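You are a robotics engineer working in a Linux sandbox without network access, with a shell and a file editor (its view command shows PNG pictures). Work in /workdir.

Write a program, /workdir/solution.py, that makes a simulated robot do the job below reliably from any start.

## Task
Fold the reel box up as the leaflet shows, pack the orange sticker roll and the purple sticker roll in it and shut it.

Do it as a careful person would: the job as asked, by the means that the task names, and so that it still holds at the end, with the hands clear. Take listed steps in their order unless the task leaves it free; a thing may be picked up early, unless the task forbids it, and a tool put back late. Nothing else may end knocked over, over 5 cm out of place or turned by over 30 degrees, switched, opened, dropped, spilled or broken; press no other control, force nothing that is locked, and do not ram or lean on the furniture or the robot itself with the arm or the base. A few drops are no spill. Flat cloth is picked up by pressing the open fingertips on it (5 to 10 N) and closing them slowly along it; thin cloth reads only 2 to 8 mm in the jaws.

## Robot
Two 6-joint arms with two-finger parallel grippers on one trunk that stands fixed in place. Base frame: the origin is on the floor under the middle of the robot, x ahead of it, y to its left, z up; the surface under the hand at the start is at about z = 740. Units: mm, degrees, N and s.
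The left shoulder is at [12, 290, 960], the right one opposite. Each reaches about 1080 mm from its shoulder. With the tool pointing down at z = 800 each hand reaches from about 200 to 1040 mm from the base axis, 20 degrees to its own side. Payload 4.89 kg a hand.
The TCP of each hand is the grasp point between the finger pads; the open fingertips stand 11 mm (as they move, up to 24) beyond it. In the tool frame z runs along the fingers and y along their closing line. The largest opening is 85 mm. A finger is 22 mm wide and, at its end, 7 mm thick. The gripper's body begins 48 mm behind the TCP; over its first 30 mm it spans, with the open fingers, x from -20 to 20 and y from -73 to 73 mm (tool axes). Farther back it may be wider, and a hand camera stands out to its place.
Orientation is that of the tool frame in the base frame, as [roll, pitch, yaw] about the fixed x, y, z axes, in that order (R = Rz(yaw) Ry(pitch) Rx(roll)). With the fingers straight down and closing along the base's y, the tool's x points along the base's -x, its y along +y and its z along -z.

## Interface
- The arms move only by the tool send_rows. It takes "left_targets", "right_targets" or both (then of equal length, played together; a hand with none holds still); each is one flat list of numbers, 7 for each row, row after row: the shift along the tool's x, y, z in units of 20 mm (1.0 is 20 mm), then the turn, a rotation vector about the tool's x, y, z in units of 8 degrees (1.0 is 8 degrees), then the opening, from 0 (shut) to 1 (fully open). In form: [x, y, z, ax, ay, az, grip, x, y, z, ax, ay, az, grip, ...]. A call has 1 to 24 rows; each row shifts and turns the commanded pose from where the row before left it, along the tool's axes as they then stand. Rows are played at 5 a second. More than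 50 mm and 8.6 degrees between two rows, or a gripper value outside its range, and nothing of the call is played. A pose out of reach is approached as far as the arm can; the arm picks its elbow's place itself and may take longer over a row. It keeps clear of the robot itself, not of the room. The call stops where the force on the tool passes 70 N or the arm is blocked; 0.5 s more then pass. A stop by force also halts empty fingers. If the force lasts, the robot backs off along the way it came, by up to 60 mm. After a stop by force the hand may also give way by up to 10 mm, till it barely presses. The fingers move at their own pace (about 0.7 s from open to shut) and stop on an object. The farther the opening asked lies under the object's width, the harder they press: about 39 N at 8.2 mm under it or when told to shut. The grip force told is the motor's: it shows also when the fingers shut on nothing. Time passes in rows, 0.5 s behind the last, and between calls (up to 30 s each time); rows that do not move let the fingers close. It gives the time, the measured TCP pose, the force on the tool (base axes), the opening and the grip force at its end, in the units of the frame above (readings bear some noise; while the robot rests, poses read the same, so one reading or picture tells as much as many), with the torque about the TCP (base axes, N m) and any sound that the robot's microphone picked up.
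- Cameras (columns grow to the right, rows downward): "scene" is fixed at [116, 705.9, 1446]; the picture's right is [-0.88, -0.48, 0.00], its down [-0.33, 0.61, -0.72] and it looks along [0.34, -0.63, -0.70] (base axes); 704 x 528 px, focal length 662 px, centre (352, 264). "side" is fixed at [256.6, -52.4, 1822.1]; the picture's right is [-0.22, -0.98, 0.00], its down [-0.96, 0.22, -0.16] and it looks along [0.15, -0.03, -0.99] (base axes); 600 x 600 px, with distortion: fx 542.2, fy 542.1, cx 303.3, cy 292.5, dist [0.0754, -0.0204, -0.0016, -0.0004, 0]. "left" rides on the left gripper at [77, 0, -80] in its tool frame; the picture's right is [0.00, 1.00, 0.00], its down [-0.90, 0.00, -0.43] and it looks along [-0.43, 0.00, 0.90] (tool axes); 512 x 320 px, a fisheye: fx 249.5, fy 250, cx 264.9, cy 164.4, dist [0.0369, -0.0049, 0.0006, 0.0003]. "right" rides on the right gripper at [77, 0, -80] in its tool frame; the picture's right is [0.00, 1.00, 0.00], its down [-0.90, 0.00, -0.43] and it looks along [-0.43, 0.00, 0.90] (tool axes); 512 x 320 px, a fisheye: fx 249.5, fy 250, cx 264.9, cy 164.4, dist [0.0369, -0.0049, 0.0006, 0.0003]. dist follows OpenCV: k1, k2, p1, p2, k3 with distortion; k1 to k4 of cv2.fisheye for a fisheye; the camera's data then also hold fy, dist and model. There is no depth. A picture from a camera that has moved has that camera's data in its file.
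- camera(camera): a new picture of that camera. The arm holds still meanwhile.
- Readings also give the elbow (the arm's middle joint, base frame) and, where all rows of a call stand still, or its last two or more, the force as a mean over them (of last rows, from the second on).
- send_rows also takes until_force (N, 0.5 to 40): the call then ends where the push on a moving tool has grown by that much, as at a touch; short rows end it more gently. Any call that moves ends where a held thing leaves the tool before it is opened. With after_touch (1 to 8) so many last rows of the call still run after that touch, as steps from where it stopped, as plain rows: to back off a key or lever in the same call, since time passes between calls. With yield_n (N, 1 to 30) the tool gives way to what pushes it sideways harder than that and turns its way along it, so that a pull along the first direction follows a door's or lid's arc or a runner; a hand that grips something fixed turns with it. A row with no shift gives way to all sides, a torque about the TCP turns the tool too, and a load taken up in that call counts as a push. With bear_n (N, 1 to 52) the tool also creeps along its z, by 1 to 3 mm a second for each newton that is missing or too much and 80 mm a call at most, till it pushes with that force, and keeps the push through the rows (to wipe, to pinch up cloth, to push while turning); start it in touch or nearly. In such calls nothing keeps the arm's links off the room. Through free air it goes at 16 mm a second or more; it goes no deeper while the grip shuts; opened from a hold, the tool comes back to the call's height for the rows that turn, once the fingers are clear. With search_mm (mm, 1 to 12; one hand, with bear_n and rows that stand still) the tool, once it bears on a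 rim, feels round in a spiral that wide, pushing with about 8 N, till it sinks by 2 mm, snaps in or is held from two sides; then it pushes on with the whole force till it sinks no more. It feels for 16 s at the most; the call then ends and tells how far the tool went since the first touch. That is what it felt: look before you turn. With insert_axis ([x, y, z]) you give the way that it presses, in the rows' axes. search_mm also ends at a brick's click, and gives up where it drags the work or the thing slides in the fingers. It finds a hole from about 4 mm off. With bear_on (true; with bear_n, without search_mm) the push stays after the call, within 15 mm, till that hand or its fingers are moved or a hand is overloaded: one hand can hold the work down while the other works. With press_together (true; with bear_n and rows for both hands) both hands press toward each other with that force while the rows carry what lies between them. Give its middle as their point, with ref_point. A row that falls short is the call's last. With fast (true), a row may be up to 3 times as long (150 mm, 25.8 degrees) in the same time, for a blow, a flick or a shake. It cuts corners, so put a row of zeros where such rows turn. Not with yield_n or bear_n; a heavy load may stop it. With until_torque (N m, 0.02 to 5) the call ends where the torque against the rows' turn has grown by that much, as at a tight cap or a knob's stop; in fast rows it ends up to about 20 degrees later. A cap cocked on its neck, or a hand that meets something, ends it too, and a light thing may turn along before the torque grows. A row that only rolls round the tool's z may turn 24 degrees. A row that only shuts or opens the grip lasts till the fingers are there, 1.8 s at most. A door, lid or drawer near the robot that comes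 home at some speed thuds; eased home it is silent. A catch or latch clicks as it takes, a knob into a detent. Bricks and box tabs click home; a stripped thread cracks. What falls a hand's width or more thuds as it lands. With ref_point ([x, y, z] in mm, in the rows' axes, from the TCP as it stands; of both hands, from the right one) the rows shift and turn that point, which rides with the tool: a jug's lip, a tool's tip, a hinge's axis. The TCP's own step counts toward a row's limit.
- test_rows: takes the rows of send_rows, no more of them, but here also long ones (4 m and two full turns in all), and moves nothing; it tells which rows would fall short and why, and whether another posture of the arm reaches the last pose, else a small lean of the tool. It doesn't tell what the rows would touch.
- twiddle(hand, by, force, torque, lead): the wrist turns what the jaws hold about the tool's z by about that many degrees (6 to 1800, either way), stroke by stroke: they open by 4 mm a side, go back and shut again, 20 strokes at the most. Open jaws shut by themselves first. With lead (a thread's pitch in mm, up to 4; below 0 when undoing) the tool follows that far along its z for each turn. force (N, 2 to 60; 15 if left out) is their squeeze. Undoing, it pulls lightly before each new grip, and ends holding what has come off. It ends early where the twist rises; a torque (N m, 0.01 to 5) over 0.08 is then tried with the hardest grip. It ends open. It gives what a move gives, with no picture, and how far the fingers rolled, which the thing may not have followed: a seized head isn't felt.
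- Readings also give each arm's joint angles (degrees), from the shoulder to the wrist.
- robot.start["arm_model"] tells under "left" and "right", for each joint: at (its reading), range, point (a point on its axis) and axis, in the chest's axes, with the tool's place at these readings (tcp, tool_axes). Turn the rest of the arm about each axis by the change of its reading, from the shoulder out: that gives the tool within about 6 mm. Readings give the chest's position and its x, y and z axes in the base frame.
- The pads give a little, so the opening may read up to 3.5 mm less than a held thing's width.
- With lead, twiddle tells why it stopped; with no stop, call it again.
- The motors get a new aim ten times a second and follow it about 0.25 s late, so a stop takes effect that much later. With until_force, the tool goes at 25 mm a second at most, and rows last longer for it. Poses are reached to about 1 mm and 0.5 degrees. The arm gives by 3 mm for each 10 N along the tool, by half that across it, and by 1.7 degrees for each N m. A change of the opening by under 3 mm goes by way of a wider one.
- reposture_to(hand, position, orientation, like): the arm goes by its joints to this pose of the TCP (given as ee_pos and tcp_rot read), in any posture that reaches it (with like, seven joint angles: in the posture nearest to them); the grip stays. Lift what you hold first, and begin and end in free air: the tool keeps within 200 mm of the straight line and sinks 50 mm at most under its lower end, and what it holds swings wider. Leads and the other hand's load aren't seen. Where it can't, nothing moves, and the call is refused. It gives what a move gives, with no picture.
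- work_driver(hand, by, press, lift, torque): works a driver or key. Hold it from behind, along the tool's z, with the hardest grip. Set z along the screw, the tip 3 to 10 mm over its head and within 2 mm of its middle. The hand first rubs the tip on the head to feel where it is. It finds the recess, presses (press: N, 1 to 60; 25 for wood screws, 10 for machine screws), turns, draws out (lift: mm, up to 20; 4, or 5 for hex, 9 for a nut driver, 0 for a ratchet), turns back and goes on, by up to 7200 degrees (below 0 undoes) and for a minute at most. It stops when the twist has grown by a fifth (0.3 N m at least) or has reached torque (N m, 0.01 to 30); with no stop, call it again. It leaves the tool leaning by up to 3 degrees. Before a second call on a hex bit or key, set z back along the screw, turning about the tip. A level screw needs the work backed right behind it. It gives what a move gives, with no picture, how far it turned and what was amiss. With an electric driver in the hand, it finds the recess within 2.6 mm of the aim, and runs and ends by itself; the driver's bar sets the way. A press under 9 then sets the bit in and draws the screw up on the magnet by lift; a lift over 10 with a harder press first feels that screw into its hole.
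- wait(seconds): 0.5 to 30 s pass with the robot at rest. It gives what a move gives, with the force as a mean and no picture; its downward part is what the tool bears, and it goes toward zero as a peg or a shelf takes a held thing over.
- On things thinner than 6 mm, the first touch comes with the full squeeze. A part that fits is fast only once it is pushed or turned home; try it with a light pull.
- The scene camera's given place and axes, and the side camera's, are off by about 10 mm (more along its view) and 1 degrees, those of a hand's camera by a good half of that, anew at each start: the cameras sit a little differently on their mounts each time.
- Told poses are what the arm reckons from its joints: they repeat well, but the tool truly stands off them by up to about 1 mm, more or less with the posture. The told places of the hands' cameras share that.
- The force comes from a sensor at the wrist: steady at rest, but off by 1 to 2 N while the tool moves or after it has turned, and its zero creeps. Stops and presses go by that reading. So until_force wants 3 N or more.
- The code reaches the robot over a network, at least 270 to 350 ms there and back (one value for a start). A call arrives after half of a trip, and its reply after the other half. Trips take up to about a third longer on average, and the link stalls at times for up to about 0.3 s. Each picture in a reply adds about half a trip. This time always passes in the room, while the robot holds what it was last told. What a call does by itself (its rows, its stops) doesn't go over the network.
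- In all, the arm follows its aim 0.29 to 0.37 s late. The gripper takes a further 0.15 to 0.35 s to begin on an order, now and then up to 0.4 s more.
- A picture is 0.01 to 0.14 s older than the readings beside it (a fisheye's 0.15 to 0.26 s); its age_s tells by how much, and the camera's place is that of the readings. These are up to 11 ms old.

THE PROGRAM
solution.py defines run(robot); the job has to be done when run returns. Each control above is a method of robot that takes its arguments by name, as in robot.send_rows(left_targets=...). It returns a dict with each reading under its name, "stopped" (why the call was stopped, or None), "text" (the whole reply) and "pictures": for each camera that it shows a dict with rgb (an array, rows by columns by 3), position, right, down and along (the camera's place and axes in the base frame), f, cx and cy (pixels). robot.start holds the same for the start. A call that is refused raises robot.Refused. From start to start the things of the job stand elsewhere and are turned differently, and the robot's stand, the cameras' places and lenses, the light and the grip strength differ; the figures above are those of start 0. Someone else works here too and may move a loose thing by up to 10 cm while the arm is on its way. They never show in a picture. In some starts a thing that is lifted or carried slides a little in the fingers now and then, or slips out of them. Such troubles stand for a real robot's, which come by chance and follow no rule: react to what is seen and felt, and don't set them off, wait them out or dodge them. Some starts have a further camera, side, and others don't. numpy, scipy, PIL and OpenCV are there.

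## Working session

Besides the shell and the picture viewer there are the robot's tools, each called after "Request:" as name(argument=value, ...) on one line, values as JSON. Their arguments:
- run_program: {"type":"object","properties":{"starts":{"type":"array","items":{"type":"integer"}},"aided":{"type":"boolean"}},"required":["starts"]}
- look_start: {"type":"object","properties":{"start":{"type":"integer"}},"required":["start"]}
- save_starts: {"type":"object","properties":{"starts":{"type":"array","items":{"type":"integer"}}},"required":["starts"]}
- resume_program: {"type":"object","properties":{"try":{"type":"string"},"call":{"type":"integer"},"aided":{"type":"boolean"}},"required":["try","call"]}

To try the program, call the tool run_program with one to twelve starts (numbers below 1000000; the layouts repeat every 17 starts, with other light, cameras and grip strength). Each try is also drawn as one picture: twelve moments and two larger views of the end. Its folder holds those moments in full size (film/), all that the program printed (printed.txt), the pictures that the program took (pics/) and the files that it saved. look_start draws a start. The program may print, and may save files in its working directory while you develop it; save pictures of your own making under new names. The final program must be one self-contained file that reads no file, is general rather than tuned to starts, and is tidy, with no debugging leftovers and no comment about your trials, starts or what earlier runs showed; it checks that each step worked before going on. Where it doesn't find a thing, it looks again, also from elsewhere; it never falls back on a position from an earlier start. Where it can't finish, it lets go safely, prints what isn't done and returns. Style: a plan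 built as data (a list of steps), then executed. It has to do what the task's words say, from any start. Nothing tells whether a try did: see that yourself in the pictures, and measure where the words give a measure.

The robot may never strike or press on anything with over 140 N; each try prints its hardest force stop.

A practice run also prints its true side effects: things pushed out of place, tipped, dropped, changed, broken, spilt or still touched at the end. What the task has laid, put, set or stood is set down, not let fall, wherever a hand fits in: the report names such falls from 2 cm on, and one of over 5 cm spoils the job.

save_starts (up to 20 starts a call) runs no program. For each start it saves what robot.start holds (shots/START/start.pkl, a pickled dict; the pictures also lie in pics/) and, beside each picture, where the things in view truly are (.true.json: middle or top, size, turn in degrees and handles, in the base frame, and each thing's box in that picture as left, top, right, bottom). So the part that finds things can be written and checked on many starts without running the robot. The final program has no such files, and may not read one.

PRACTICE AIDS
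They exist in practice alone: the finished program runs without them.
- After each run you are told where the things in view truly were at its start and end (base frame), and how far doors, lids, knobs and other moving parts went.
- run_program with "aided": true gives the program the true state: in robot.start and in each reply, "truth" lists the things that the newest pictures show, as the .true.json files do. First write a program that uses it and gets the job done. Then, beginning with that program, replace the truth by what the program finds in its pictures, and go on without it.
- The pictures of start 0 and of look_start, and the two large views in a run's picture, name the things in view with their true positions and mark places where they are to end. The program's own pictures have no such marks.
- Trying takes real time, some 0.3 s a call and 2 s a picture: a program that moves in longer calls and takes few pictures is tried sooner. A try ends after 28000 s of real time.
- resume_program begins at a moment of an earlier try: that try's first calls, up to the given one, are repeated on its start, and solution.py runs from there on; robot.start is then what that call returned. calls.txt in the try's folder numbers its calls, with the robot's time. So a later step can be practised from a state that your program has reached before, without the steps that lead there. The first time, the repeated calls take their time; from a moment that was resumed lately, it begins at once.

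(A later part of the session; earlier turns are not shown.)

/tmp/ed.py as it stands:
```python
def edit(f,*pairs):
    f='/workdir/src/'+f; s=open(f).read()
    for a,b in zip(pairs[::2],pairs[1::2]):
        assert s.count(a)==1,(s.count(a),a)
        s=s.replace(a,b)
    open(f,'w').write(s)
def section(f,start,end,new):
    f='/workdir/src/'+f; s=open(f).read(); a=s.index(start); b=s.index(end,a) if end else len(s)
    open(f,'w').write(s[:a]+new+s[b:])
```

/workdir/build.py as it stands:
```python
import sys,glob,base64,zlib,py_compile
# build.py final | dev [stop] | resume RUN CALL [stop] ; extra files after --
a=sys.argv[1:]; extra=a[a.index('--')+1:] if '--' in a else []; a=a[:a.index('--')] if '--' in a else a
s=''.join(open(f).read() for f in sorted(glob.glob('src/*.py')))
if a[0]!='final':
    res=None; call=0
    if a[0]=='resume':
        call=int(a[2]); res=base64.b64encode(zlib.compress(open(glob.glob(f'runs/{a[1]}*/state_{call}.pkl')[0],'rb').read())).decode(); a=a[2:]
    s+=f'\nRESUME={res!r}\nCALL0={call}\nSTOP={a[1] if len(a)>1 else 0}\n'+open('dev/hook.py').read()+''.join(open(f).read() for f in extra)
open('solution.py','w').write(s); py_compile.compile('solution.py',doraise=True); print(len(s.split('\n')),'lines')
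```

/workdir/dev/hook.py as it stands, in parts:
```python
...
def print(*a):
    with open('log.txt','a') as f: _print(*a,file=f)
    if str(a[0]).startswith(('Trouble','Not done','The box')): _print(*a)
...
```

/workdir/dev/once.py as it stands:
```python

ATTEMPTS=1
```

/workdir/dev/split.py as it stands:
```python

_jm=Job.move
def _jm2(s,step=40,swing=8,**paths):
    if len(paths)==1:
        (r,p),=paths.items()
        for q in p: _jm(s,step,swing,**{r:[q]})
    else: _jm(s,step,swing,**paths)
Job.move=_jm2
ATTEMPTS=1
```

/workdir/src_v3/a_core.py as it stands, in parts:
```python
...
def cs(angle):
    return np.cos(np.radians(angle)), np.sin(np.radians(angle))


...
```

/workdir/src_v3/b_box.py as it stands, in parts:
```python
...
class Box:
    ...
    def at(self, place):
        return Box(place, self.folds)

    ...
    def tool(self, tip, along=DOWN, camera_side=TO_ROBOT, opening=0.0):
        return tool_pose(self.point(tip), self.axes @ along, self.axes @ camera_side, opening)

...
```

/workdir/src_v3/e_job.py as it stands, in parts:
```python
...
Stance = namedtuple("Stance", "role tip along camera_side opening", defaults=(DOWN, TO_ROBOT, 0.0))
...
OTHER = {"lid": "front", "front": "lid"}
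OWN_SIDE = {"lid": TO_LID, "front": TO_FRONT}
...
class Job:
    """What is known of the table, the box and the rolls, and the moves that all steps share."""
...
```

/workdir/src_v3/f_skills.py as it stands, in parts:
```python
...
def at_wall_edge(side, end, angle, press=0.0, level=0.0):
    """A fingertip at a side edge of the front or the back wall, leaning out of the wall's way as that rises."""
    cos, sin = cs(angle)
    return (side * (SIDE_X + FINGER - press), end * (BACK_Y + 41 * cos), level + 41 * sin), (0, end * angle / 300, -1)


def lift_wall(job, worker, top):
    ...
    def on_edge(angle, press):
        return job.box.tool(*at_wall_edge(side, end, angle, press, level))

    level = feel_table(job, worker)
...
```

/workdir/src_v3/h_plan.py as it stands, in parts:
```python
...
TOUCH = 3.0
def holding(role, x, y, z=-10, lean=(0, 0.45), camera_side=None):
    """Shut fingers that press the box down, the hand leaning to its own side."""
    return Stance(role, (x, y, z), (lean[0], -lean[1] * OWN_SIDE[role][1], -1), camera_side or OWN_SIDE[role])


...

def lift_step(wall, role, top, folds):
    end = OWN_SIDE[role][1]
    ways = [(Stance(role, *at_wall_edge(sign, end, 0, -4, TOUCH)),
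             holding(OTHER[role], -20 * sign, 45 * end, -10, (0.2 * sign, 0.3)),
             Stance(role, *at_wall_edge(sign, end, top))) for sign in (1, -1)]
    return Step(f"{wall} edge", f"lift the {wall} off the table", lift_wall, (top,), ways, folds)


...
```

Request:
resume_program(try="067_start82", call=211, aided=true)

```text
start 82: the program ran to its end; ended at 507 s after 36 calls; force stops 0; side effects: none; picture: runs/068_start82/film.png
truly, at the start (base frame, mm): reel box middle [408.0, 242.0, 741.0], turned -14.0 degrees; sticker roll middle [250.0, -195.0, 750.0], turned -154.0 degrees; reel box inside top [409.0, 243.0, 743.0], turned -14.0 degrees; sticker roll middle [480.0, -150.0, 750.0], turned -60.0 degrees; leaflet middle [711.0, 226.0, 873.0], turned -93.0 degrees; reel box right back ear middle [529.0, 317.0, 741.0], turned to 0.0 degrees (shut 90.0, open 0.0); reel box right lid wing middle [544.0, 418.0, 741.0], turned to 0.0 degrees (shut 90.0, open 0.0); reel box right side middle [504.0, 218.0, 741.0], turned to -0.0 degrees (shut 90.0, open 0.0); reel box back wall middle [434.0, 342.0, 741.0], turned to -0.0 degrees (shut 90.0, open 0.0); reel box lid middle [458.0, 437.0, 741.0], turned to 0.0 degrees (shut 90.0, open 0.0); reel box right front ear middle [478.0, 116.0, 741.0], turned to -0.0 degrees (shut 90.0, open 0.0); reel box lid flap middle [481.0, 527.0, 741.0], turned to 0.0 degrees (shut 90.0, open 0.0); reel box left lid wing middle [374.0, 461.0, 741.0], turned to 0.0 degrees (shut 90.0, open 0.0); reel box front wall middle [383.0, 142.0, 741.0], turned to -0.0 degrees (shut 90.0, open 0.0); reel box left back ear middle [339.0, 365.0, 741.0], turned to 0.0 degrees (shut 90.0, open 0.0);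 reel box wall top middle [376.0, 115.0, 741.0], turned to -0.0 degrees (shut 90.0, open 0.0)
truly, at the end (base frame, mm): reel box middle [431.0, 104.0, 741.0], turned -4.0 degrees; sticker roll middle [250.0, -195.0, 750.0], turned -154.0 degrees; reel box inside top [431.0, 106.0, 743.0], turned -4.0 degrees; sticker roll middle [480.0, -150.0, 750.0], turned -60.0 degrees; reel box wall top middle [425.0, 28.0, 790.0], turned to 90.3 degrees (shut 90.0, open 0.0); reel box front wall middle [425.0, 25.0, 766.0], turned to 89.4 degrees (shut 90.0, open 0.0); reel box inner wall middle [426.0, 32.0, 766.0], turned to 88.8 degrees (shut 90.0, open 0.0); reel box right front ear middle [470.0, 25.0, 765.0], turned to 89.6 degrees (shut 90.0, open 0.0); reel box left front ear middle [381.0, 32.0, 765.0], turned to 89.6 degrees (shut 90.0, open 0.0); reel box lid middle [447.0, 305.0, 742.0], turned to -0.5 degrees (shut 90.0, open 0.0); reel box right side middle [504.0, 98.0, 766.0], turned to 91.5 degrees (shut 90.0, open 0.0); reel box left side middle [358.0, 110.0, 766.0], turned to 91.4 degrees (shut 90.0, open 0.0); reel box left back ear middle [390.0, 180.0, 765.0], turned to 95.9 degrees (shut 90.0, open 0.0); reel box right back ear middle [483.0, 176.0, 765.0], turned to 89.8 degrees (shut 90.0, open 0.0); reel box left lid wing middle [359.0, 314.0, 742.0], turned to 0.2 degrees (shut 90.0, open 0.0); reel box lid flap middle [454.0, 398.0, 742.0], turned to 0.2 degrees (shut 90.0, open 0.0)
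truly, parts that move: reel box right back ear turns from 90 (shut) to 0 (open) degrees: 0 at the start, -74.4 to 156.2 on the way, 89.8 at the end; reel box right lid wing turns from 90 (shut) to 0 (open) degrees: 0 at the start, 0 to 0.2 on the way, 0.2 at the end; reel box right side turns from 90 (shut) to 0 (open) degrees: -0 at the start, -0 to 159.5 on the way, 91.5 at the end; reel box back wall turns from 90 (shut) to 0 (open) degrees: -0 at the start, -0.5 to 13.1 on the way, 0.4 at the end; reel box lid turns from 90 (shut) to 0 (open) degrees: 0 at the start, -0.7 to 0.2 on the way, -0.5 at the end; reel box right front ear turns from 90 (shut) to 0 (open) degrees: -0 at the start, -74.5 to 157.3 on the way, 89.6 at the end; reel box lid flap turns from 90 (shut) to 0 (open) degrees: 0 at the start, 0 to 0.3 on the way, 0.2 at the end; reel box left lid wing turns from 90 (shut) to 0 (open) degrees: 0 at the start, 0 to 0.2 on the way, 0.2 at the end
Trouble with 'lift the back wall off the table': the back wall stands at 1 degrees
Not done: lift the back wall off the table
```

```bash
cd /workdir && cat runs/068_start82/log.txt
```

```text
# 12 lift the back wall off the table call 211 t 454 [40.]
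     212 l [-89.3 120.5  89.3] e[-0.1  0.5 -0.7] F[ 4.  2. -4.] w0 r [20.2 44.3 89.2] e[ 0.2 -0.7 -0.8] F[-6.  7.  1.] w0 wt=90 fw=89 iw=89 lfe=90 rfe=90 ls=91 rs=92 rbe=90 lbe=96 box=(430, 103)
  glance q0.97 [ 0.4 -0.3 -0. ]
     215 l [-88.8 120.   22.6] e[ 0.2 -0.1 -0.4] F[-0.  0.  0.] w0 r [20.5 44.3  9.8] e[ 0.5 -0.7 -0.2] F[-0.  0.  0.] w0 
     216 l [-88.7 119.9   2.8] e[ 0.3 -0.1 -0.2] F[-0.  0.  0.] w0 r [20.5 44.6  5.3] e[ 0.6 -0.5 15.2] F[-7. -6. 38.] w0 
     217 l [-89.1 119.8   1.1] e[-0.1 -0.3  0.1] F[0. 1. 0.] w0 
     218 l [-89.1 119.9  -0.3] e[-0.1 -0.2 -0.3] F[1. 1. 1.] w0 
     219 l [-89.1 119.9  -0.3] e[-0.1 -0.2  0.7] F[-1.  0.  6.] w0 
     220 l [-89.  119.9  -0.3] e[ 0.  -0.2 -0.3] F[-1. -0.  3.] w0 
     221 r [20.9 44.9  5.2] e[ 1.  -0.1 18.3] F[-7. -6. 44.] w0 
     222 l [-84.2 120.3  -0. ] e[-1.6  0.2  0.3] F[-5.  1.  4.] w0 box=(431, 104)
     223 l [-83.4 120.7  -0.2] e[-4.2  0.6  0.1] F[-12.   1.   6.] w0 
     224 l [-82.  121.2  -0.2] e[-6.1  1.   0.1] F[-17.   5.   8.] w0 box=(432, 104)
     225 l [-80.4 121.8  -0.2] e[-6.5  1.6  0.1] F[-18.   5.   8.] w0 
     226 l [-79.7 122.1  -0.2] e[-7.1  1.8  0.1] F[-18.   7.   8.] w0 box=(433, 104)
     227 l [-78.1 122.    1.2] e[-5.4  2.  -2.8] F[-14.   7.  -1.] w0 bw=2 box=(434, 104)
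     228 l [-77.3 121.1   5.5] e[-4.7  1.8 -2.7] F[-12.   5.  -3.] w0 bw=8
     229 l [-76.9 119.6   9.5] e[-4.3  1.4 -2.8] F[-10.   3.  -4.] w0 bw=13
     230 l [-72.2 116.5  16. ] e[ 0.  -0.1 -0.4] F[ 0.  0. -1.] w0 l=-1 bw=1 box=(434, 105)
     231 l [-72.4 114.9  19.6] e[-0.2  0.3 -0.6] F[0. 0. 0.] w0 
     232 l [-72.9 112.5  23. ] e[-0.7  0.2 -0.8] F[ 0. -0. -0.] w0 
     233 l [-72.4 109.5  26.7] e[-0.3 -0.1 -0.4] F[ 0. -0.  0.] w0 
     234 l [-72.5 106.1  29. ] e[-0.3 -0.4 -1.2] F[-0.  0. -0.] w0 
     235 l [-72.4 103.1  31.6] e[-0.3 -0.1 -1.3] F[ 0. -0. -0.] w0 
     236 l [-72.8  99.9  34.2] e[-0.5  0.3 -1. ] F[0. 0. 0.] w0 
     237 l [-72.5  95.9  36.3] e[-0.3  0.1 -0.9] F[-1.  0. -0.] w0 
     238 l [-72.5  95.9  36.2] e[-0.3  0.1 -1. ] F[-1.  0. -0.] w0 
     239 l [-72.5  95.9  36.2] e[-0.3  0.1 -1. ] F[-1.  0. -0.] w0 
     240 l [-72.5  95.9  36.2] e[-0.3  0.1 -1. ] F[-1.  0. -0.] w0 
     241 l [-72.6  95.9  36.2] e[-0.4  0.1 -1. ] F[-0.  0.  0.] w0 
     242 l [-126.    96.2   36.6] e[-0.9  0.4 -0.6] F[ 0. -0. -0.] w0 
     243 l [-125.6   96.1   88.7] e[-0.5  0.3 -1.4] F[-0.  0. -1.] w0 r [20.2 44.6 89.3] e[ 0.2 -0.4 -0.7] F[ 0.  0. -1.] w0 l=0 bw=0 box=(431, 104)
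  look q0.99 [431.5 104.8  -4.4] [ 0.5  0.8 -0.4] bw=1/0 l=-1/-0
Trouble with 'lift the back wall off the table': the back wall stands at 1 degrees
Not done: lift the back wall off the table
```

```bash
cd /workdir && python3 - <<'E'
import sys; sys.path.insert(0,'/tmp')
from ed import *
edit('h_plan.py','''def lift_step(wall, role, top, folds):
    end = OWN_SIDE[role][1]
    ways = [(Stance(role, *at_wall_edge(sign, end, 0, -4, TOUCH)),
             holding(OTHER[role], -20 * sign, 45 * end, -10, (0.2 * sign, 0.3)),
''','''def lift_step(wall, role, top, folds):
    end = OWN_SIDE[role][1]
    ways = [(Stance(role, *at_wall_edge(sign, end, 0, -4, TOUCH)),
             holding(OTHER[role], 0, 35 * end, -10, (0, 0.2))._replace(opening=74),
''')
E
python3 build.py resume 067_start82 211 13 -- dev/verbose.py dev/split.py
```

```text
1518 lines
```

Request:
resume_program(try="067_start82", call=211, aided=true)

```text
start 82: the program ran to its end; ended at 511 s after 38 calls; force stops 0; side effects: none; picture: runs/069_start82/film.png
truly, at the start (base frame, mm): reel box middle [408.0, 242.0, 741.0], turned -14.0 degrees; sticker roll middle [250.0, -195.0, 750.0], turned -154.0 degrees; reel box inside top [409.0, 243.0, 743.0], turned -14.0 degrees; sticker roll middle [480.0, -150.0, 750.0], turned -60.0 degrees; leaflet middle [711.0, 226.0, 873.0], turned -93.0 degrees; reel box right back ear middle [529.0, 317.0, 741.0], turned to 0.0 degrees (shut 90.0, open 0.0); reel box right lid wing middle [544.0, 418.0, 741.0], turned to 0.0 degrees (shut 90.0, open 0.0); reel box right side middle [504.0, 218.0, 741.0], turned to -0.0 degrees (shut 90.0, open 0.0); reel box back wall middle [434.0, 342.0, 741.0], turned to -0.0 degrees (shut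 90.0, open 0.0); reel box lid middle [458.0, 437.0, 741.0], turned to 0.0 degrees (shut 90.0, open 0.0); reel box right front ear middle [478.0, 116.0, 741.0], turned to -0.0 degrees (shut 90.0, open 0.0); reel box lid flap middle [481.0, 527.0, 741.0], turned to 0.0 degrees (shut 90.0, open 0.0); reel box left lid wing middle [374.0, 461.0, 741.0], turned to 0.0 degrees (shut 90.0, open 0.0); reel box front wall middle [383.0, 142.0, 741.0], turned to -0.0 degrees (shut 90.0, open 0.0); reel box left back ear middle [339.0, 365.0, 741.0], turned to 0.0 degrees (shut 90.0, open 0.0); reel box wall top middle [376.0, 115.0, 741.0], turned to -0.0 degrees (shut 90.0, open 0.0)
truly, at the end (base frame, mm): reel box middle [432.0, 103.0, 741.0], turned -3.0 degrees; sticker roll middle [250.0, -195.0, 750.0], turned -154.0 degrees; reel box inside top [432.0, 104.0, 743.0], turned -3.0 degrees; sticker roll middle [480.0, -150.0, 750.0], turned -60.0 degrees; reel box wall top middle [428.0, 27.0, 790.0], turned to 90.3 degrees (shut 90.0, open 0.0); reel box front wall middle [428.0, 24.0, 766.0], turned to 89.4 degrees (shut 90.0, open 0.0); reel box inner wall middle [428.0, 31.0, 766.0], turned to 88.8 degrees (shut 90.0, open 0.0); reel box lid middle [444.0, 304.0, 742.0], turned to -1.0 degrees (shut 90.0, open 0.0); reel box left side middle [358.0, 107.0, 766.0], turned to 89.4 degrees (shut 90.0, open 0.0); reel box right side middle [506.0, 98.0, 766.0], turned to 90.4 degrees (shut 90.0, open 0.0); reel box left back ear middle [389.0, 178.0, 766.0], turned to 95.9 degrees (shut 90.0, open 0.0); reel box right back ear middle [484.0, 176.0, 765.0], turned to 89.8 degrees (shut 90.0, open 0.0); reel box left lid wing middle [357.0, 312.0, 742.0], turned to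 0.2 degrees (shut 90.0, open 0.0); reel box lid flap middle [450.0, 397.0, 742.0], turned to 0.2 degrees (shut 90.0, open 0.0); reel box right lid wing middle [532.0, 301.0, 742.0], turned to 0.2 degrees (shut 90.0, open 0.0); reel box back wall middle [439.0, 206.0, 742.0], turned to 0.8 degrees (shut 90.0, open 0.0)
truly, parts that move: reel box right back ear turns from 90 (shut) to 0 (open) degrees: 0 at the start, 0 to 89.8 on the way, 89.8 at the end; reel box right lid wing turns from 90 (shut) to 0 (open) degrees: 0 at the start, 0 to 0.2 on the way, 0.2 at the end; reel box right side turns from 90 (shut) to 0 (open) degrees: -0 at the start, -0 to 91.5 on the way, 90.4 at the end; reel box back wall turns from 90 (shut) to 0 (open) degrees: -0 at the start, -0 to 16.3 on the way, 0.8 at the end; reel box lid turns from 90 (shut) to 0 (open) degrees: 0 at the start, -1 to 0 on the way, -1 at the end; reel box right front ear turns from 90 (shut) to 0 (open) degrees: -0 at the start, -0 to -0 on the way, -0 at the end; reel box lid flap turns from 90 (shut) to 0 (open) degrees: 0 at the start, 0 to 0.2 on the way, 0.2 at the end; reel box left lid wing turns from 90 (shut) to 0 (open) degrees: 0 at the start, 0 to 0.2 on the way, 0.2 at the end
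Trouble with 'lift the back wall off the table': the back wall stands at 2 degrees
Not done: lift the back wall off the table
```

```bash
cd /workdir && cat runs/069_start82/log.txt
```

```text
# 12 lift the back wall off the table call 211 t 454 [-12.]
     212 l [-88.9 120.9  89. ] e[ 0.1  0.8 -1. ] F[ 4.  3. -3.] w0 r [ 0.3 35.  88.9] e[ 0.3  0.  -1.1] F[-7.  7.  0.] w74 wt=90 fw=89 iw=89 ls=91 rs=92 rbe=90 lbe=96 box=(430, 103)
  glance q0.97 [ 0.3 -0.2 -0. ]
     215 l [-88.8 120.3  22.5] e[ 0.3  0.4 -0.5] F[0. 0. 0.] w0 r [ 0.3 34.2  9.9] e[ 0.2 -0.8 -0.1] F[0. 0. 0.] w74 
     216 l [-89.4 120.1   2.8] e[-0.3  0.1 -0.2] F[-0.  0.  1.] w0 r [ 0.8 34.2  4.3] e[ 0.8 -0.5 12.8] F[-5. -5. 30.] w78 
     217 l [-89.4 120.    0.3] e[-0.3  0.  -0.7] F[1. 0. 1.] w0 
     218 l [-89.2 120.   -0.3] e[-0.1  0.  -0.3] F[1. 0. 2.] w0 
     219 l [-89.2 119.9  -0.3] e[-0.1 -0.1  0.7] F[1. 1. 6.] w0 
     220 l [-89.2 119.9  -0.3] e[-0.1 -0.1 -0.3] F[1. 1. 3.] w0 
     221 r [ 0.4 34.5  4. ] e[ 0.4 -0.1 19.5] F[-6. -6. 44.] w80 rs=91
     222 l [-84.7 120.1  -0. ] e[-2.   0.1  0.3] F[-6.  1.  5.] w0 
     223 l [-84.3 120.3  -0. ] e[-4.9  0.3  0.3] F[-12.   1.   7.] w0 
     224 l [-83.3 120.6  -0.1] e[-6.3  0.6  0.2] F[-14.   2.   8.] w0 box=(431, 103)
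     225 l [-82.2 120.9  -0.2] e[-6.8  0.8  0.1] F[-18.   3.   8.] w0 
     226 l [-80.5 121.2   1.3] e[-5.1  1.3 -2.7] F[-13.   5.  -1.] w0 bw=2 box=(432, 103)
     227 l [-80.1 120.5   5.3] e[-4.9  1.2 -2.9] F[-11.   4.  -3.] w0 bw=8 box=(433, 103)
     228 l [-79.5 119.3   9.2] e[-4.3  1.3 -3.1] F[-8.  2. -3.] w0 bw=13
     229 l [-79.4 117.3  13.8] e[-4.2  0.7 -2.6] F[-7.  3. -4.] w0 bw=16
     230 l [-75.4 114.4  19.3] e[-0.5 -0.  -0.9] F[ 1.  0. -0.] w0 l=-1 bw=1
     231 l [-74.7 112.   23.4] e[ 0.1 -0.1 -0.3] F[ 0.  0. -0.] w0 
     232 l [-75.8 109.5  26.3] e[-1.   0.  -0.8] F[1. 0. 0.] w0 ls=90
     233 l [-74.9 105.6  29.6] e[-0.1 -0.8 -0.6] F[0. 0. 0.] w0 
     234 l [-75.1 103.   32.1] e[-0.3 -0.1 -0.8] F[ 1.  1. -0.] w0 
     235 l [-75.7  99.5  35.1] e[-0.9  0.1 -0. ] F[-0.  2. -0.] w0 
     236 l [-75.9  96.4  37.1] e[-1.2  1.1  0. ] F[-5.  9.  4.] w0 rs=90
     237 l [-75.7  96.3  37. ] e[-1.   1.  -0.1] F[-5.  8.  4.] w0 
     238 l [-75.6  96.3  37.1] e[-0.9  1.   0. ] F[-5.  8.  4.] w0 
     239 l [-75.6  96.3  37.1] e[-0.9  1.   0. ] F[-5.  8.  4.] w0 
     240 l [-75.6  96.2  37.1] e[-0.9  0.9  0. ] F[-4.  8.  4.] w0 
     241 l [-125.6   95.4   36.2] e[-0.5 -0.3 -1. ] F[ 1. -0. -0.] w0 
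   TEXT 242 500.8 ['stopped in row 3 (right hand): the held thing left the tool; the commanded pose is now the measured one']
     243 l [-127.2   95.    89.4] e[-2.2 -0.6 -0.6] F[1. 0. 0.] w0 r [-2.7 34.9 88.5] e[-2.8 -0.1 -1.5] F[ 0. -0. -1.] w74 ls=89 box=(432, 103)
  look q0.99 [432.6 103.6  -3.5] [ 0.6  0.6 -0.5] bw=2/1 l=-2/-1
Trouble with 'lift the back wall off the table': the back wall stands at 2 degrees
Not done: lift the back wall off the table
```

```bash
cd /workdir && python3 - <<'E'
import sys; sys.path.insert(0,'/tmp')
from ed import *
edit('h_plan.py','''holding(OTHER[role], 0, 35 * end, -10, (0, 0.2))._replace(opening=74),''','''holding(OTHER[role], -20 * sign, 45 * end, -10, (0.2 * sign, 0.3)),''')
edit('f_skills.py','''        return job.box.tool(*at_wall_edge(side, end, angle, press, level))
''','''        return job.box.tool(*at_wall_edge(side, end, angle, press + np.interp(angle, [0, 24], [0, 6]), level))
''')
E
python3 build.py resume 067_start82 211 13 -- dev/verbose.py dev/split.py
```

```text
1518 lines
```

Request:
resume_program(try="067_start82", call=211, aided=true)

```text
start 82: the program ran to its end; ended at 507 s after 36 calls; force stops 0; side effects: none; picture: runs/070_start82/film.png
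truly, at the start (base frame, mm): reel box middle [408.0, 242.0, 741.0], turned -14.0 degrees; sticker roll middle [250.0, -195.0, 750.0], turned -154.0 degrees; reel box inside top [409.0, 243.0, 743.0], turned -14.0 degrees; sticker roll middle [480.0, -150.0, 750.0], turned -60.0 degrees; leaflet middle [711.0, 226.0, 873.0], turned -93.0 degrees; reel box right back ear middle [529.0, 317.0, 741.0], turned to 0.0 degrees (shut 90.0, open 0.0); reel box right lid wing middle [544.0, 418.0, 741.0], turned to 0.0 degrees (shut 90.0, open 0.0); reel box right side middle [504.0, 218.0, 741.0], turned to -0.0 degrees (shut 90.0, open 0.0); reel box back wall middle [434.0, 342.0, 741.0], turned to -0.0 degrees (shut 90.0, open 0.0); reel box lid middle [458.0, 437.0, 741.0], turned to 0.0 degrees (shut 90.0, open 0.0); reel box right front ear middle [478.0, 116.0, 741.0], turned to -0.0 degrees (shut 90.0, open 0.0); reel box lid flap middle [481.0, 527.0, 741.0], turned to 0.0 degrees (shut 90.0, open 0.0); reel box left lid wing middle [374.0, 461.0, 741.0], turned to 0.0 degrees (shut 90.0, open 0.0); reel box front wall middle [383.0, 142.0, 741.0], turned to -0.0 degrees (shut 90.0, open 0.0); reel box left back ear middle [339.0, 365.0, 741.0], turned to 0.0 degrees (shut 90.0, open 0.0); reel box wall top middle [376.0, 115.0, 741.0], turned to -0.0 degrees (shut 90.0, open 0.0)
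truly, at the end (base frame, mm): reel box middle [431.0, 104.0, 741.0], turned -5.0 degrees; sticker roll middle [250.0, -195.0, 750.0], turned -154.0 degrees; reel box inside top [431.0, 106.0, 743.0], turned -5.0 degrees; sticker roll middle [480.0, -150.0, 750.0], turned -60.0 degrees; reel box wall top middle [424.0, 29.0, 790.0], turned to 90.3 degrees (shut 90.0, open 0.0); reel box front wall middle [424.0, 25.0, 766.0], turned to 89.4 degrees (shut 90.0, open 0.0); reel box inner wall middle [425.0, 32.0, 766.0], turned to 88.8 degrees (shut 90.0, open 0.0); reel box lid middle [449.0, 303.0, 763.0], turned to -2.3 degrees (shut 90.0, open 0.0); reel box lid flap middle [457.0, 395.0, 778.0], turned to 0.2 degrees (shut 90.0, open 0.0); reel box left lid wing middle [362.0, 314.0, 763.0], turned to 0.2 degrees (shut 90.0, open 0.0); reel box right lid wing middle [537.0, 298.0, 763.0], turned to 0.2 degrees (shut 90.0, open 0.0); reel box right side middle [504.0, 98.0, 766.0], turned to 91.5 degrees (shut 90.0, open 0.0); reel box left side middle [358.0, 111.0, 766.0], turned to 90.7 degrees (shut 90.0, open 0.0); reel box left back ear middle [391.0, 181.0, 765.0], turned to 96.0 degrees (shut 90.0, open 0.0); reel box right back ear middle [484.0, 176.0, 765.0], turned to 89.8 degrees (shut 90.0, open 0.0); reel box back wall middle [440.0, 207.0, 746.0], turned to 11.5 degrees (shut 90.0, open 0.0)
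truly, parts that move: reel box right back ear turns from 90 (shut) to 0 (open) degrees: 0 at the start, 0 to 89.8 on the way, 89.8 at the end; reel box right lid wing turns from 90 (shut) to 0 (open) degrees: 0 at the start, 0 to 0.2 on the way, 0.2 at the end; reel box right side turns from 90 (shut) to 0 (open) degrees: -0 at the start, -0 to 91.5 on the way, 91.5 at the end; reel box back wall turns from 90 (shut) to 0 (open) degrees: -0 at the start, -0 to 50.1 on the way, 11.5 at the end; reel box lid turns from 90 (shut) to 0 (open) degrees: 0 at the start, -2.9 to 0 on the way, -2.3 at the end; reel box right front ear turns from 90 (shut) to 0 (open) degrees: -0 at the start, -0 to -0 on the way, -0 at the end; reel box lid flap turns from 90 (shut) to 0 (open) degrees: 0 at the start, 0 to 0.2 on the way, 0.2 at the end; reel box left lid wing turns from 90 (shut) to 0 (open) degrees: 0 at the start, 0 to 0.2 on the way, 0.2 at the end
The box is folded, packed and shut.
```

```bash
cd /workdir && cat runs/070_start82/log.txt
```

```text
# 12 lift the back wall off the table call 211 t 454 [40.]
     212 l [-89.3 120.5  89.2] e[-0.1  0.5 -0.8] F[ 4.  2. -4.] w0 r [20.  44.4 89.3] e[ 0.  -0.6 -0.7] F[-6.  7.  1.] w0 wt=90 fw=89 iw=89 ls=91 rs=92 rbe=90 lbe=96 box=(430, 103)
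  glance q0.97 [ 0.3 -0.2 -0. ]
     215 l [-88.7 120.1  22.4] e[ 0.3  0.1 -0.6] F[-0. -0.  0.] w0 r [20.2 44.4  9.1] e[ 0.2 -0.6 -0.9] F[0. 0. 0.] w0 
     216 l [-89.  120.2   3. ] e[ 0.   0.1 -0. ] F[ 0.  0. -0.] w0 r [20.2 44.6  5.4] e[ 0.3 -0.5 15.3] F[-8. -6. 38.] w0 
     217 l [-88.6 120.2   0.9] e[ 0.4  0.2 -0.1] F[0. 1. 0.] w0 
     218 l [-89.2 119.9  -0. ] e[-0.2 -0.2 -0. ] F[0. 1. 0.] w0 
     219 l [-88.9 120.1  -0.2] e[0.1 0.  0.8] F[-0. -0.  2.] w0 
     220 l [-88.9 120.1  -0.2] e[ 0.1  0.  -0.3] F[-1. -0.  2.] w0 
     221 r [20.8 44.8  5.4] e[ 1.  -0.2 18.7] F[-10.  -7.  44.] w0 
     222 l [-84.1 120.2  -0. ] e[-1.5  0.1  0.2] F[-4.  0.  3.] w0 box=(431, 104)
     223 l [-83.  120.8  -0.1] e[-3.8  0.7  0.1] F[-12.   2.   6.] w0 
     224 l [-81.7 121.4  -0.4] e[-5.7  1.2 -0.2] F[-15.   3.   7.] w0 box=(432, 104)
     225 l [-80.5 121.7  -0. ] e[-6.7  1.5  0.2] F[-17.   5.   8.] w0 
     226 l [-79.  122.3   0.1] e[-6.5  2.   0.3] F[-20.   6.   9.] w0 box=(433, 104)
     227 l [-77.5 122.8   1.5] e[-6.4  2.7 -2.6] F[-15.   7.  -1.] w0 bw=3 box=(434, 104)
     228 l [-75.6 122.4   5.6] e[-6.   3.  -2.7] F[-16.   7.  -2.] w0 bw=8 box=(435, 104)
     229 l [-74.6 121.    9.1] e[-6.4  2.8 -3.3] F[-16.   8.  -3.] w0 bw=13 box=(435, 105)
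     230 l [-73.4 119.4  13.1] e[-6.8  2.7 -3.4] F[-18.   8.  -3.] w0 bw=19 box=(436, 105)
     231 l [-72.5 117.5  16.8] e[-5.9  2.7 -3.5] F[-15.   7.  -3.] w0 bw=25
     232 l [-72.2 115.1  20.9] e[-5.6  2.7 -3. ] F[-14.   7.  -2.] w0 bw=31
     233 l [-71.9 111.7  24.7] e[-5.3  2.  -2.6] F[-14.   6.  -2.] w0 bw=38 box=(437, 105)
     234 l [-71.5 109.   27.7] e[-5.   2.4 -2.6] F[-14.   6.  -2.] w0 bw=44
     235 l [-71.1 105.3  30.7] e[-4.7  2.  -2.3] F[-11.   5.  -2.] w0 bw=50
     236 l [-66.1  99.8  35.3] e[ 0.   0.2 -0. ] F[-0.  0.  0.] w0 l=-3 bw=11
     237 l [-66.3  97.8  36.5] e[-0.2  1.9 -0.8] F[-0.  5. -2.] w0 lbe=105 box=(436, 105)
     238 l [-66.8  97.4  36.6] e[-0.6  1.5 -0.7] F[-2.  4. -1.] w0 lbe=106
     239 l [-66.8  97.2  36.7] e[-0.6  1.3 -0.6] F[-2.  3. -0.] w0 lbe=108
     240 l [-66.6  96.9  36.9] e[-0.4  1.  -0.4] F[-1.  3.  0.] w0 box=(435, 105)
     241 l [-66.5  96.8  37. ] e[-0.4  0.9 -0.3] F[-1.  2.  0.] w0 
     242 l [-119.2   96.    36.7] e[-0.2  0.2 -0.6] F[ 0.  0. -0.] w0 lbe=96
     243 l [-119.1   96.1   89. ] e[-0.1  0.4 -1.1] F[-1.  0.  0.] w0 r [20.  44.8 89.2] e[ 0.  -0.2 -0.8] F[-0. -0. -1.] w0 l=-2 bw=12 box=(431, 104)
  look q0.99 [431.  105.   -5.3] [-0.   1.  -0.3] bw=12/12 l=-3/-2
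Done: lift the back wall off the table
The box is folded, packed and shut.
```

```bash
cd /workdir && python3 - <<'E'
import sys; sys.path.insert(0,'/tmp')
from ed import *
edit('f_skills.py','''np.interp(angle, [0, 24], [0, 6])''','''np.sqrt(angle)''')
E
grep -n "lift_wall" -A12 src/f_skills.py | head -30; python3 build.py resume 067_start82 211 13 -- dev/once.py
```

```text
129:def lift_wall(job, worker, top):
130-    """Lift the front or the back wall by one of its side edges, where it cannot buckle."""
131-    side, end = np.sign(worker.tip[:2])
132-
133-    def on_edge(angle, press):
134-        return job.box.tool(*at_wall_edge(side, end, angle, press + np.sqrt(angle), level))
135-
136-    level = feel_table(job, worker)
137-    lift_edge(job, worker, (side, 0, 0), on_edge, top)
138-    job.move(10, **{worker.role: [on_edge(top, -40)]})
139-
140-
141-def raise_front(job, worker):
1498 lines
```

Request:
resume_program(try="067_start82", call=211, aided=true)

```text
start 82: the program ran to its end; ended at 493 s after 22 calls; force stops 0; side effects: none; picture: runs/071_start82/film.png
truly, at the start (base frame, mm): reel box middle [408.0, 242.0, 741.0], turned -14.0 degrees; sticker roll middle [250.0, -195.0, 750.0], turned -154.0 degrees; reel box inside top [409.0, 243.0, 743.0], turned -14.0 degrees; sticker roll middle [480.0, -150.0, 750.0], turned -60.0 degrees; leaflet middle [711.0, 226.0, 873.0], turned -93.0 degrees; reel box right back ear middle [529.0, 317.0, 741.0], turned to 0.0 degrees (shut 90.0, open 0.0); reel box right lid wing middle [544.0, 418.0, 741.0], turned to 0.0 degrees (shut 90.0, open 0.0); reel box right side middle [504.0, 218.0, 741.0], turned to -0.0 degrees (shut 90.0, open 0.0); reel box back wall middle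 [434.0, 342.0, 741.0], turned to -0.0 degrees (shut 90.0, open 0.0); reel box lid middle [458.0, 437.0, 741.0], turned to 0.0 degrees (shut 90.0, open 0.0); reel box right front ear middle [478.0, 116.0, 741.0], turned to -0.0 degrees (shut 90.0, open 0.0); reel box lid flap middle [481.0, 527.0, 741.0], turned to 0.0 degrees (shut 90.0, open 0.0); reel box left lid wing middle [374.0, 461.0, 741.0], turned to 0.0 degrees (shut 90.0, open 0.0); reel box front wall middle [383.0, 142.0, 741.0], turned to -0.0 degrees (shut 90.0, open 0.0); reel box left back ear middle [339.0, 365.0, 741.0], turned to 0.0 degrees (shut 90.0, open 0.0); reel box wall top middle [376.0, 115.0, 741.0], turned to -0.0 degrees (shut 90.0, open 0.0)
truly, at the end (base frame, mm): reel box middle [430.0, 105.0, 741.0], turned -6.0 degrees; sticker roll middle [250.0, -195.0, 750.0], turned -154.0 degrees; reel box inside top [431.0, 106.0, 743.0], turned -6.0 degrees; sticker roll middle [480.0, -150.0, 750.0], turned -60.0 degrees; reel box wall top middle [422.0, 29.0, 790.0], turned to 90.3 degrees (shut 90.0, open 0.0); reel box lid flap middle [460.0, 390.0, 800.0], turned to 0.2 degrees (shut 90.0, open 0.0); reel box lid middle [451.0, 300.0, 775.0], turned to -2.3 degrees (shut 90.0, open 0.0); reel box left lid wing middle [364.0, 312.0, 776.0], turned to 0.2 degrees (shut 90.0, open 0.0); reel box front wall middle [422.0, 26.0, 766.0], turned to 89.4 degrees (shut 90.0, open 0.0); reel box inner wall middle [423.0, 33.0, 766.0], turned to 88.8 degrees (shut 90.0, open 0.0); reel box right lid wing middle [539.0, 294.0, 776.0], turned to 0.2 degrees (shut 90.0, open 0.0); reel box right side middle [503.0, 97.0, 766.0], turned to 91.5 degrees (shut 90.0, open 0.0); reel box left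 side middle [357.0, 112.0, 766.0], turned to 91.4 degrees (shut 90.0, open 0.0); reel box left back ear middle [392.0, 182.0, 765.0], turned to 95.9 degrees (shut 90.0, open 0.0); reel box back wall middle [441.0, 206.0, 749.0], turned to 17.4 degrees (shut 90.0, open 0.0); reel box right back ear middle [484.0, 175.0, 765.0], turned to 89.8 degrees (shut 90.0, open 0.0)
truly, parts that move: reel box right back ear turns from 90 (shut) to 0 (open) degrees: 0 at the start, 0 to 89.8 on the way, 89.8 at the end; reel box right lid wing turns from 90 (shut) to 0 (open) degrees: 0 at the start, 0 to 0.2 on the way, 0.2 at the end; reel box right side turns from 90 (shut) to 0 (open) degrees: -0 at the start, -0 to 91.5 on the way, 91.5 at the end; reel box back wall turns from 90 (shut) to 0 (open) degrees: -0 at the start, -0 to 65.7 on the way, 17.4 at the end; reel box lid turns from 90 (shut) to 0 (open) degrees: 0 at the start, -2.4 to 0 on the way, -2.3 at the end; reel box right front ear turns from 90 (shut) to 0 (open) degrees: -0 at the start, -0 to -0 on the way, -0 at the end; reel box lid flap turns from 90 (shut) to 0 (open) degrees: 0 at the start, 0 to 0.2 on the way, 0.2 at the end; reel box left lid wing turns from 90 (shut) to 0 (open) degrees: 0 at the start, 0 to 0.2 on the way, 0.2 at the end
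The box is folded, packed and shut.
```

```bash
cd /workdir && cat runs/071_start82/log.txt
```

```text
# 12 lift the back wall off the table call 211 t 454 [40.]
  glance q0.97 [ 0.3 -0.2 -0. ]
  look q0.99 [430.6 105.1  -6.1] [ 0.6  0.1 -0.1] bw=18/17 l=-3/-2
Done: lift the back wall off the table
The box is folded, packed and shut.
```

```bash
cd /workdir && python3 - <<'E'
import sys; sys.path.insert(0,'/tmp')
from ed import *
edit('f_skills.py','''    """Lift the front or the back wall by one of its side edges, where it cannot buckle."""''',
'''    """Lift the front or the back wall by a side edge, where it cannot buckle, pressing on as the box gives way."""''')
E
cat > dev/inject.py <<'E'

_ts=Job.take_stances; _pf=Job.perform; _I={'seen':set()}
def _pf2(s,steps,spare):
    _I['name']=steps[0].name
    if 'rng' not in _I and s.room is not None and s.room.clear is not None: _I['rng']=np.random.default_rng(int(abs(s.box.place[0])*10))
    return _pf(s,steps,spare)
Job.perform=_pf2
def _shift():
    g=_I['rng']; return g.uniform(30,100)*np.array(cs(g.uniform(0,360)))
def _ts2(s,st):
    n=_I['name']
    if n not in _I['seen'] and len(st)>1:
        _I['seen'].add(n)
        if _I['rng'].random()<.4:
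            d=np.array([*_shift(),_I['rng'].uniform(-15,15)]); print('  INJECT box',d); s.box=s.box.at(s.box.place+d)
    return _ts(s,st)
Job.take_stances=_ts2
_ci=carry_in
def carry_in(job,colour,goal):
    if colour not in _I['seen']:
        _I['seen'].add(colour); g=_I['rng']
        d=_shift(); job.rolls[colour]=job.rolls[colour]+d
        goal=[(0,0),(38,-36),(-10,40),(40,30)][g.integers(4)] if colour=='orange' else (np.sign(goal[0])*38,40*np.sign(goal[1]))
        print('  INJECT roll',d,goal)
    return _ci(job,colour,goal)
E
python3 build.py dev -- dev/inject.py
```

```text
1521 lines
```

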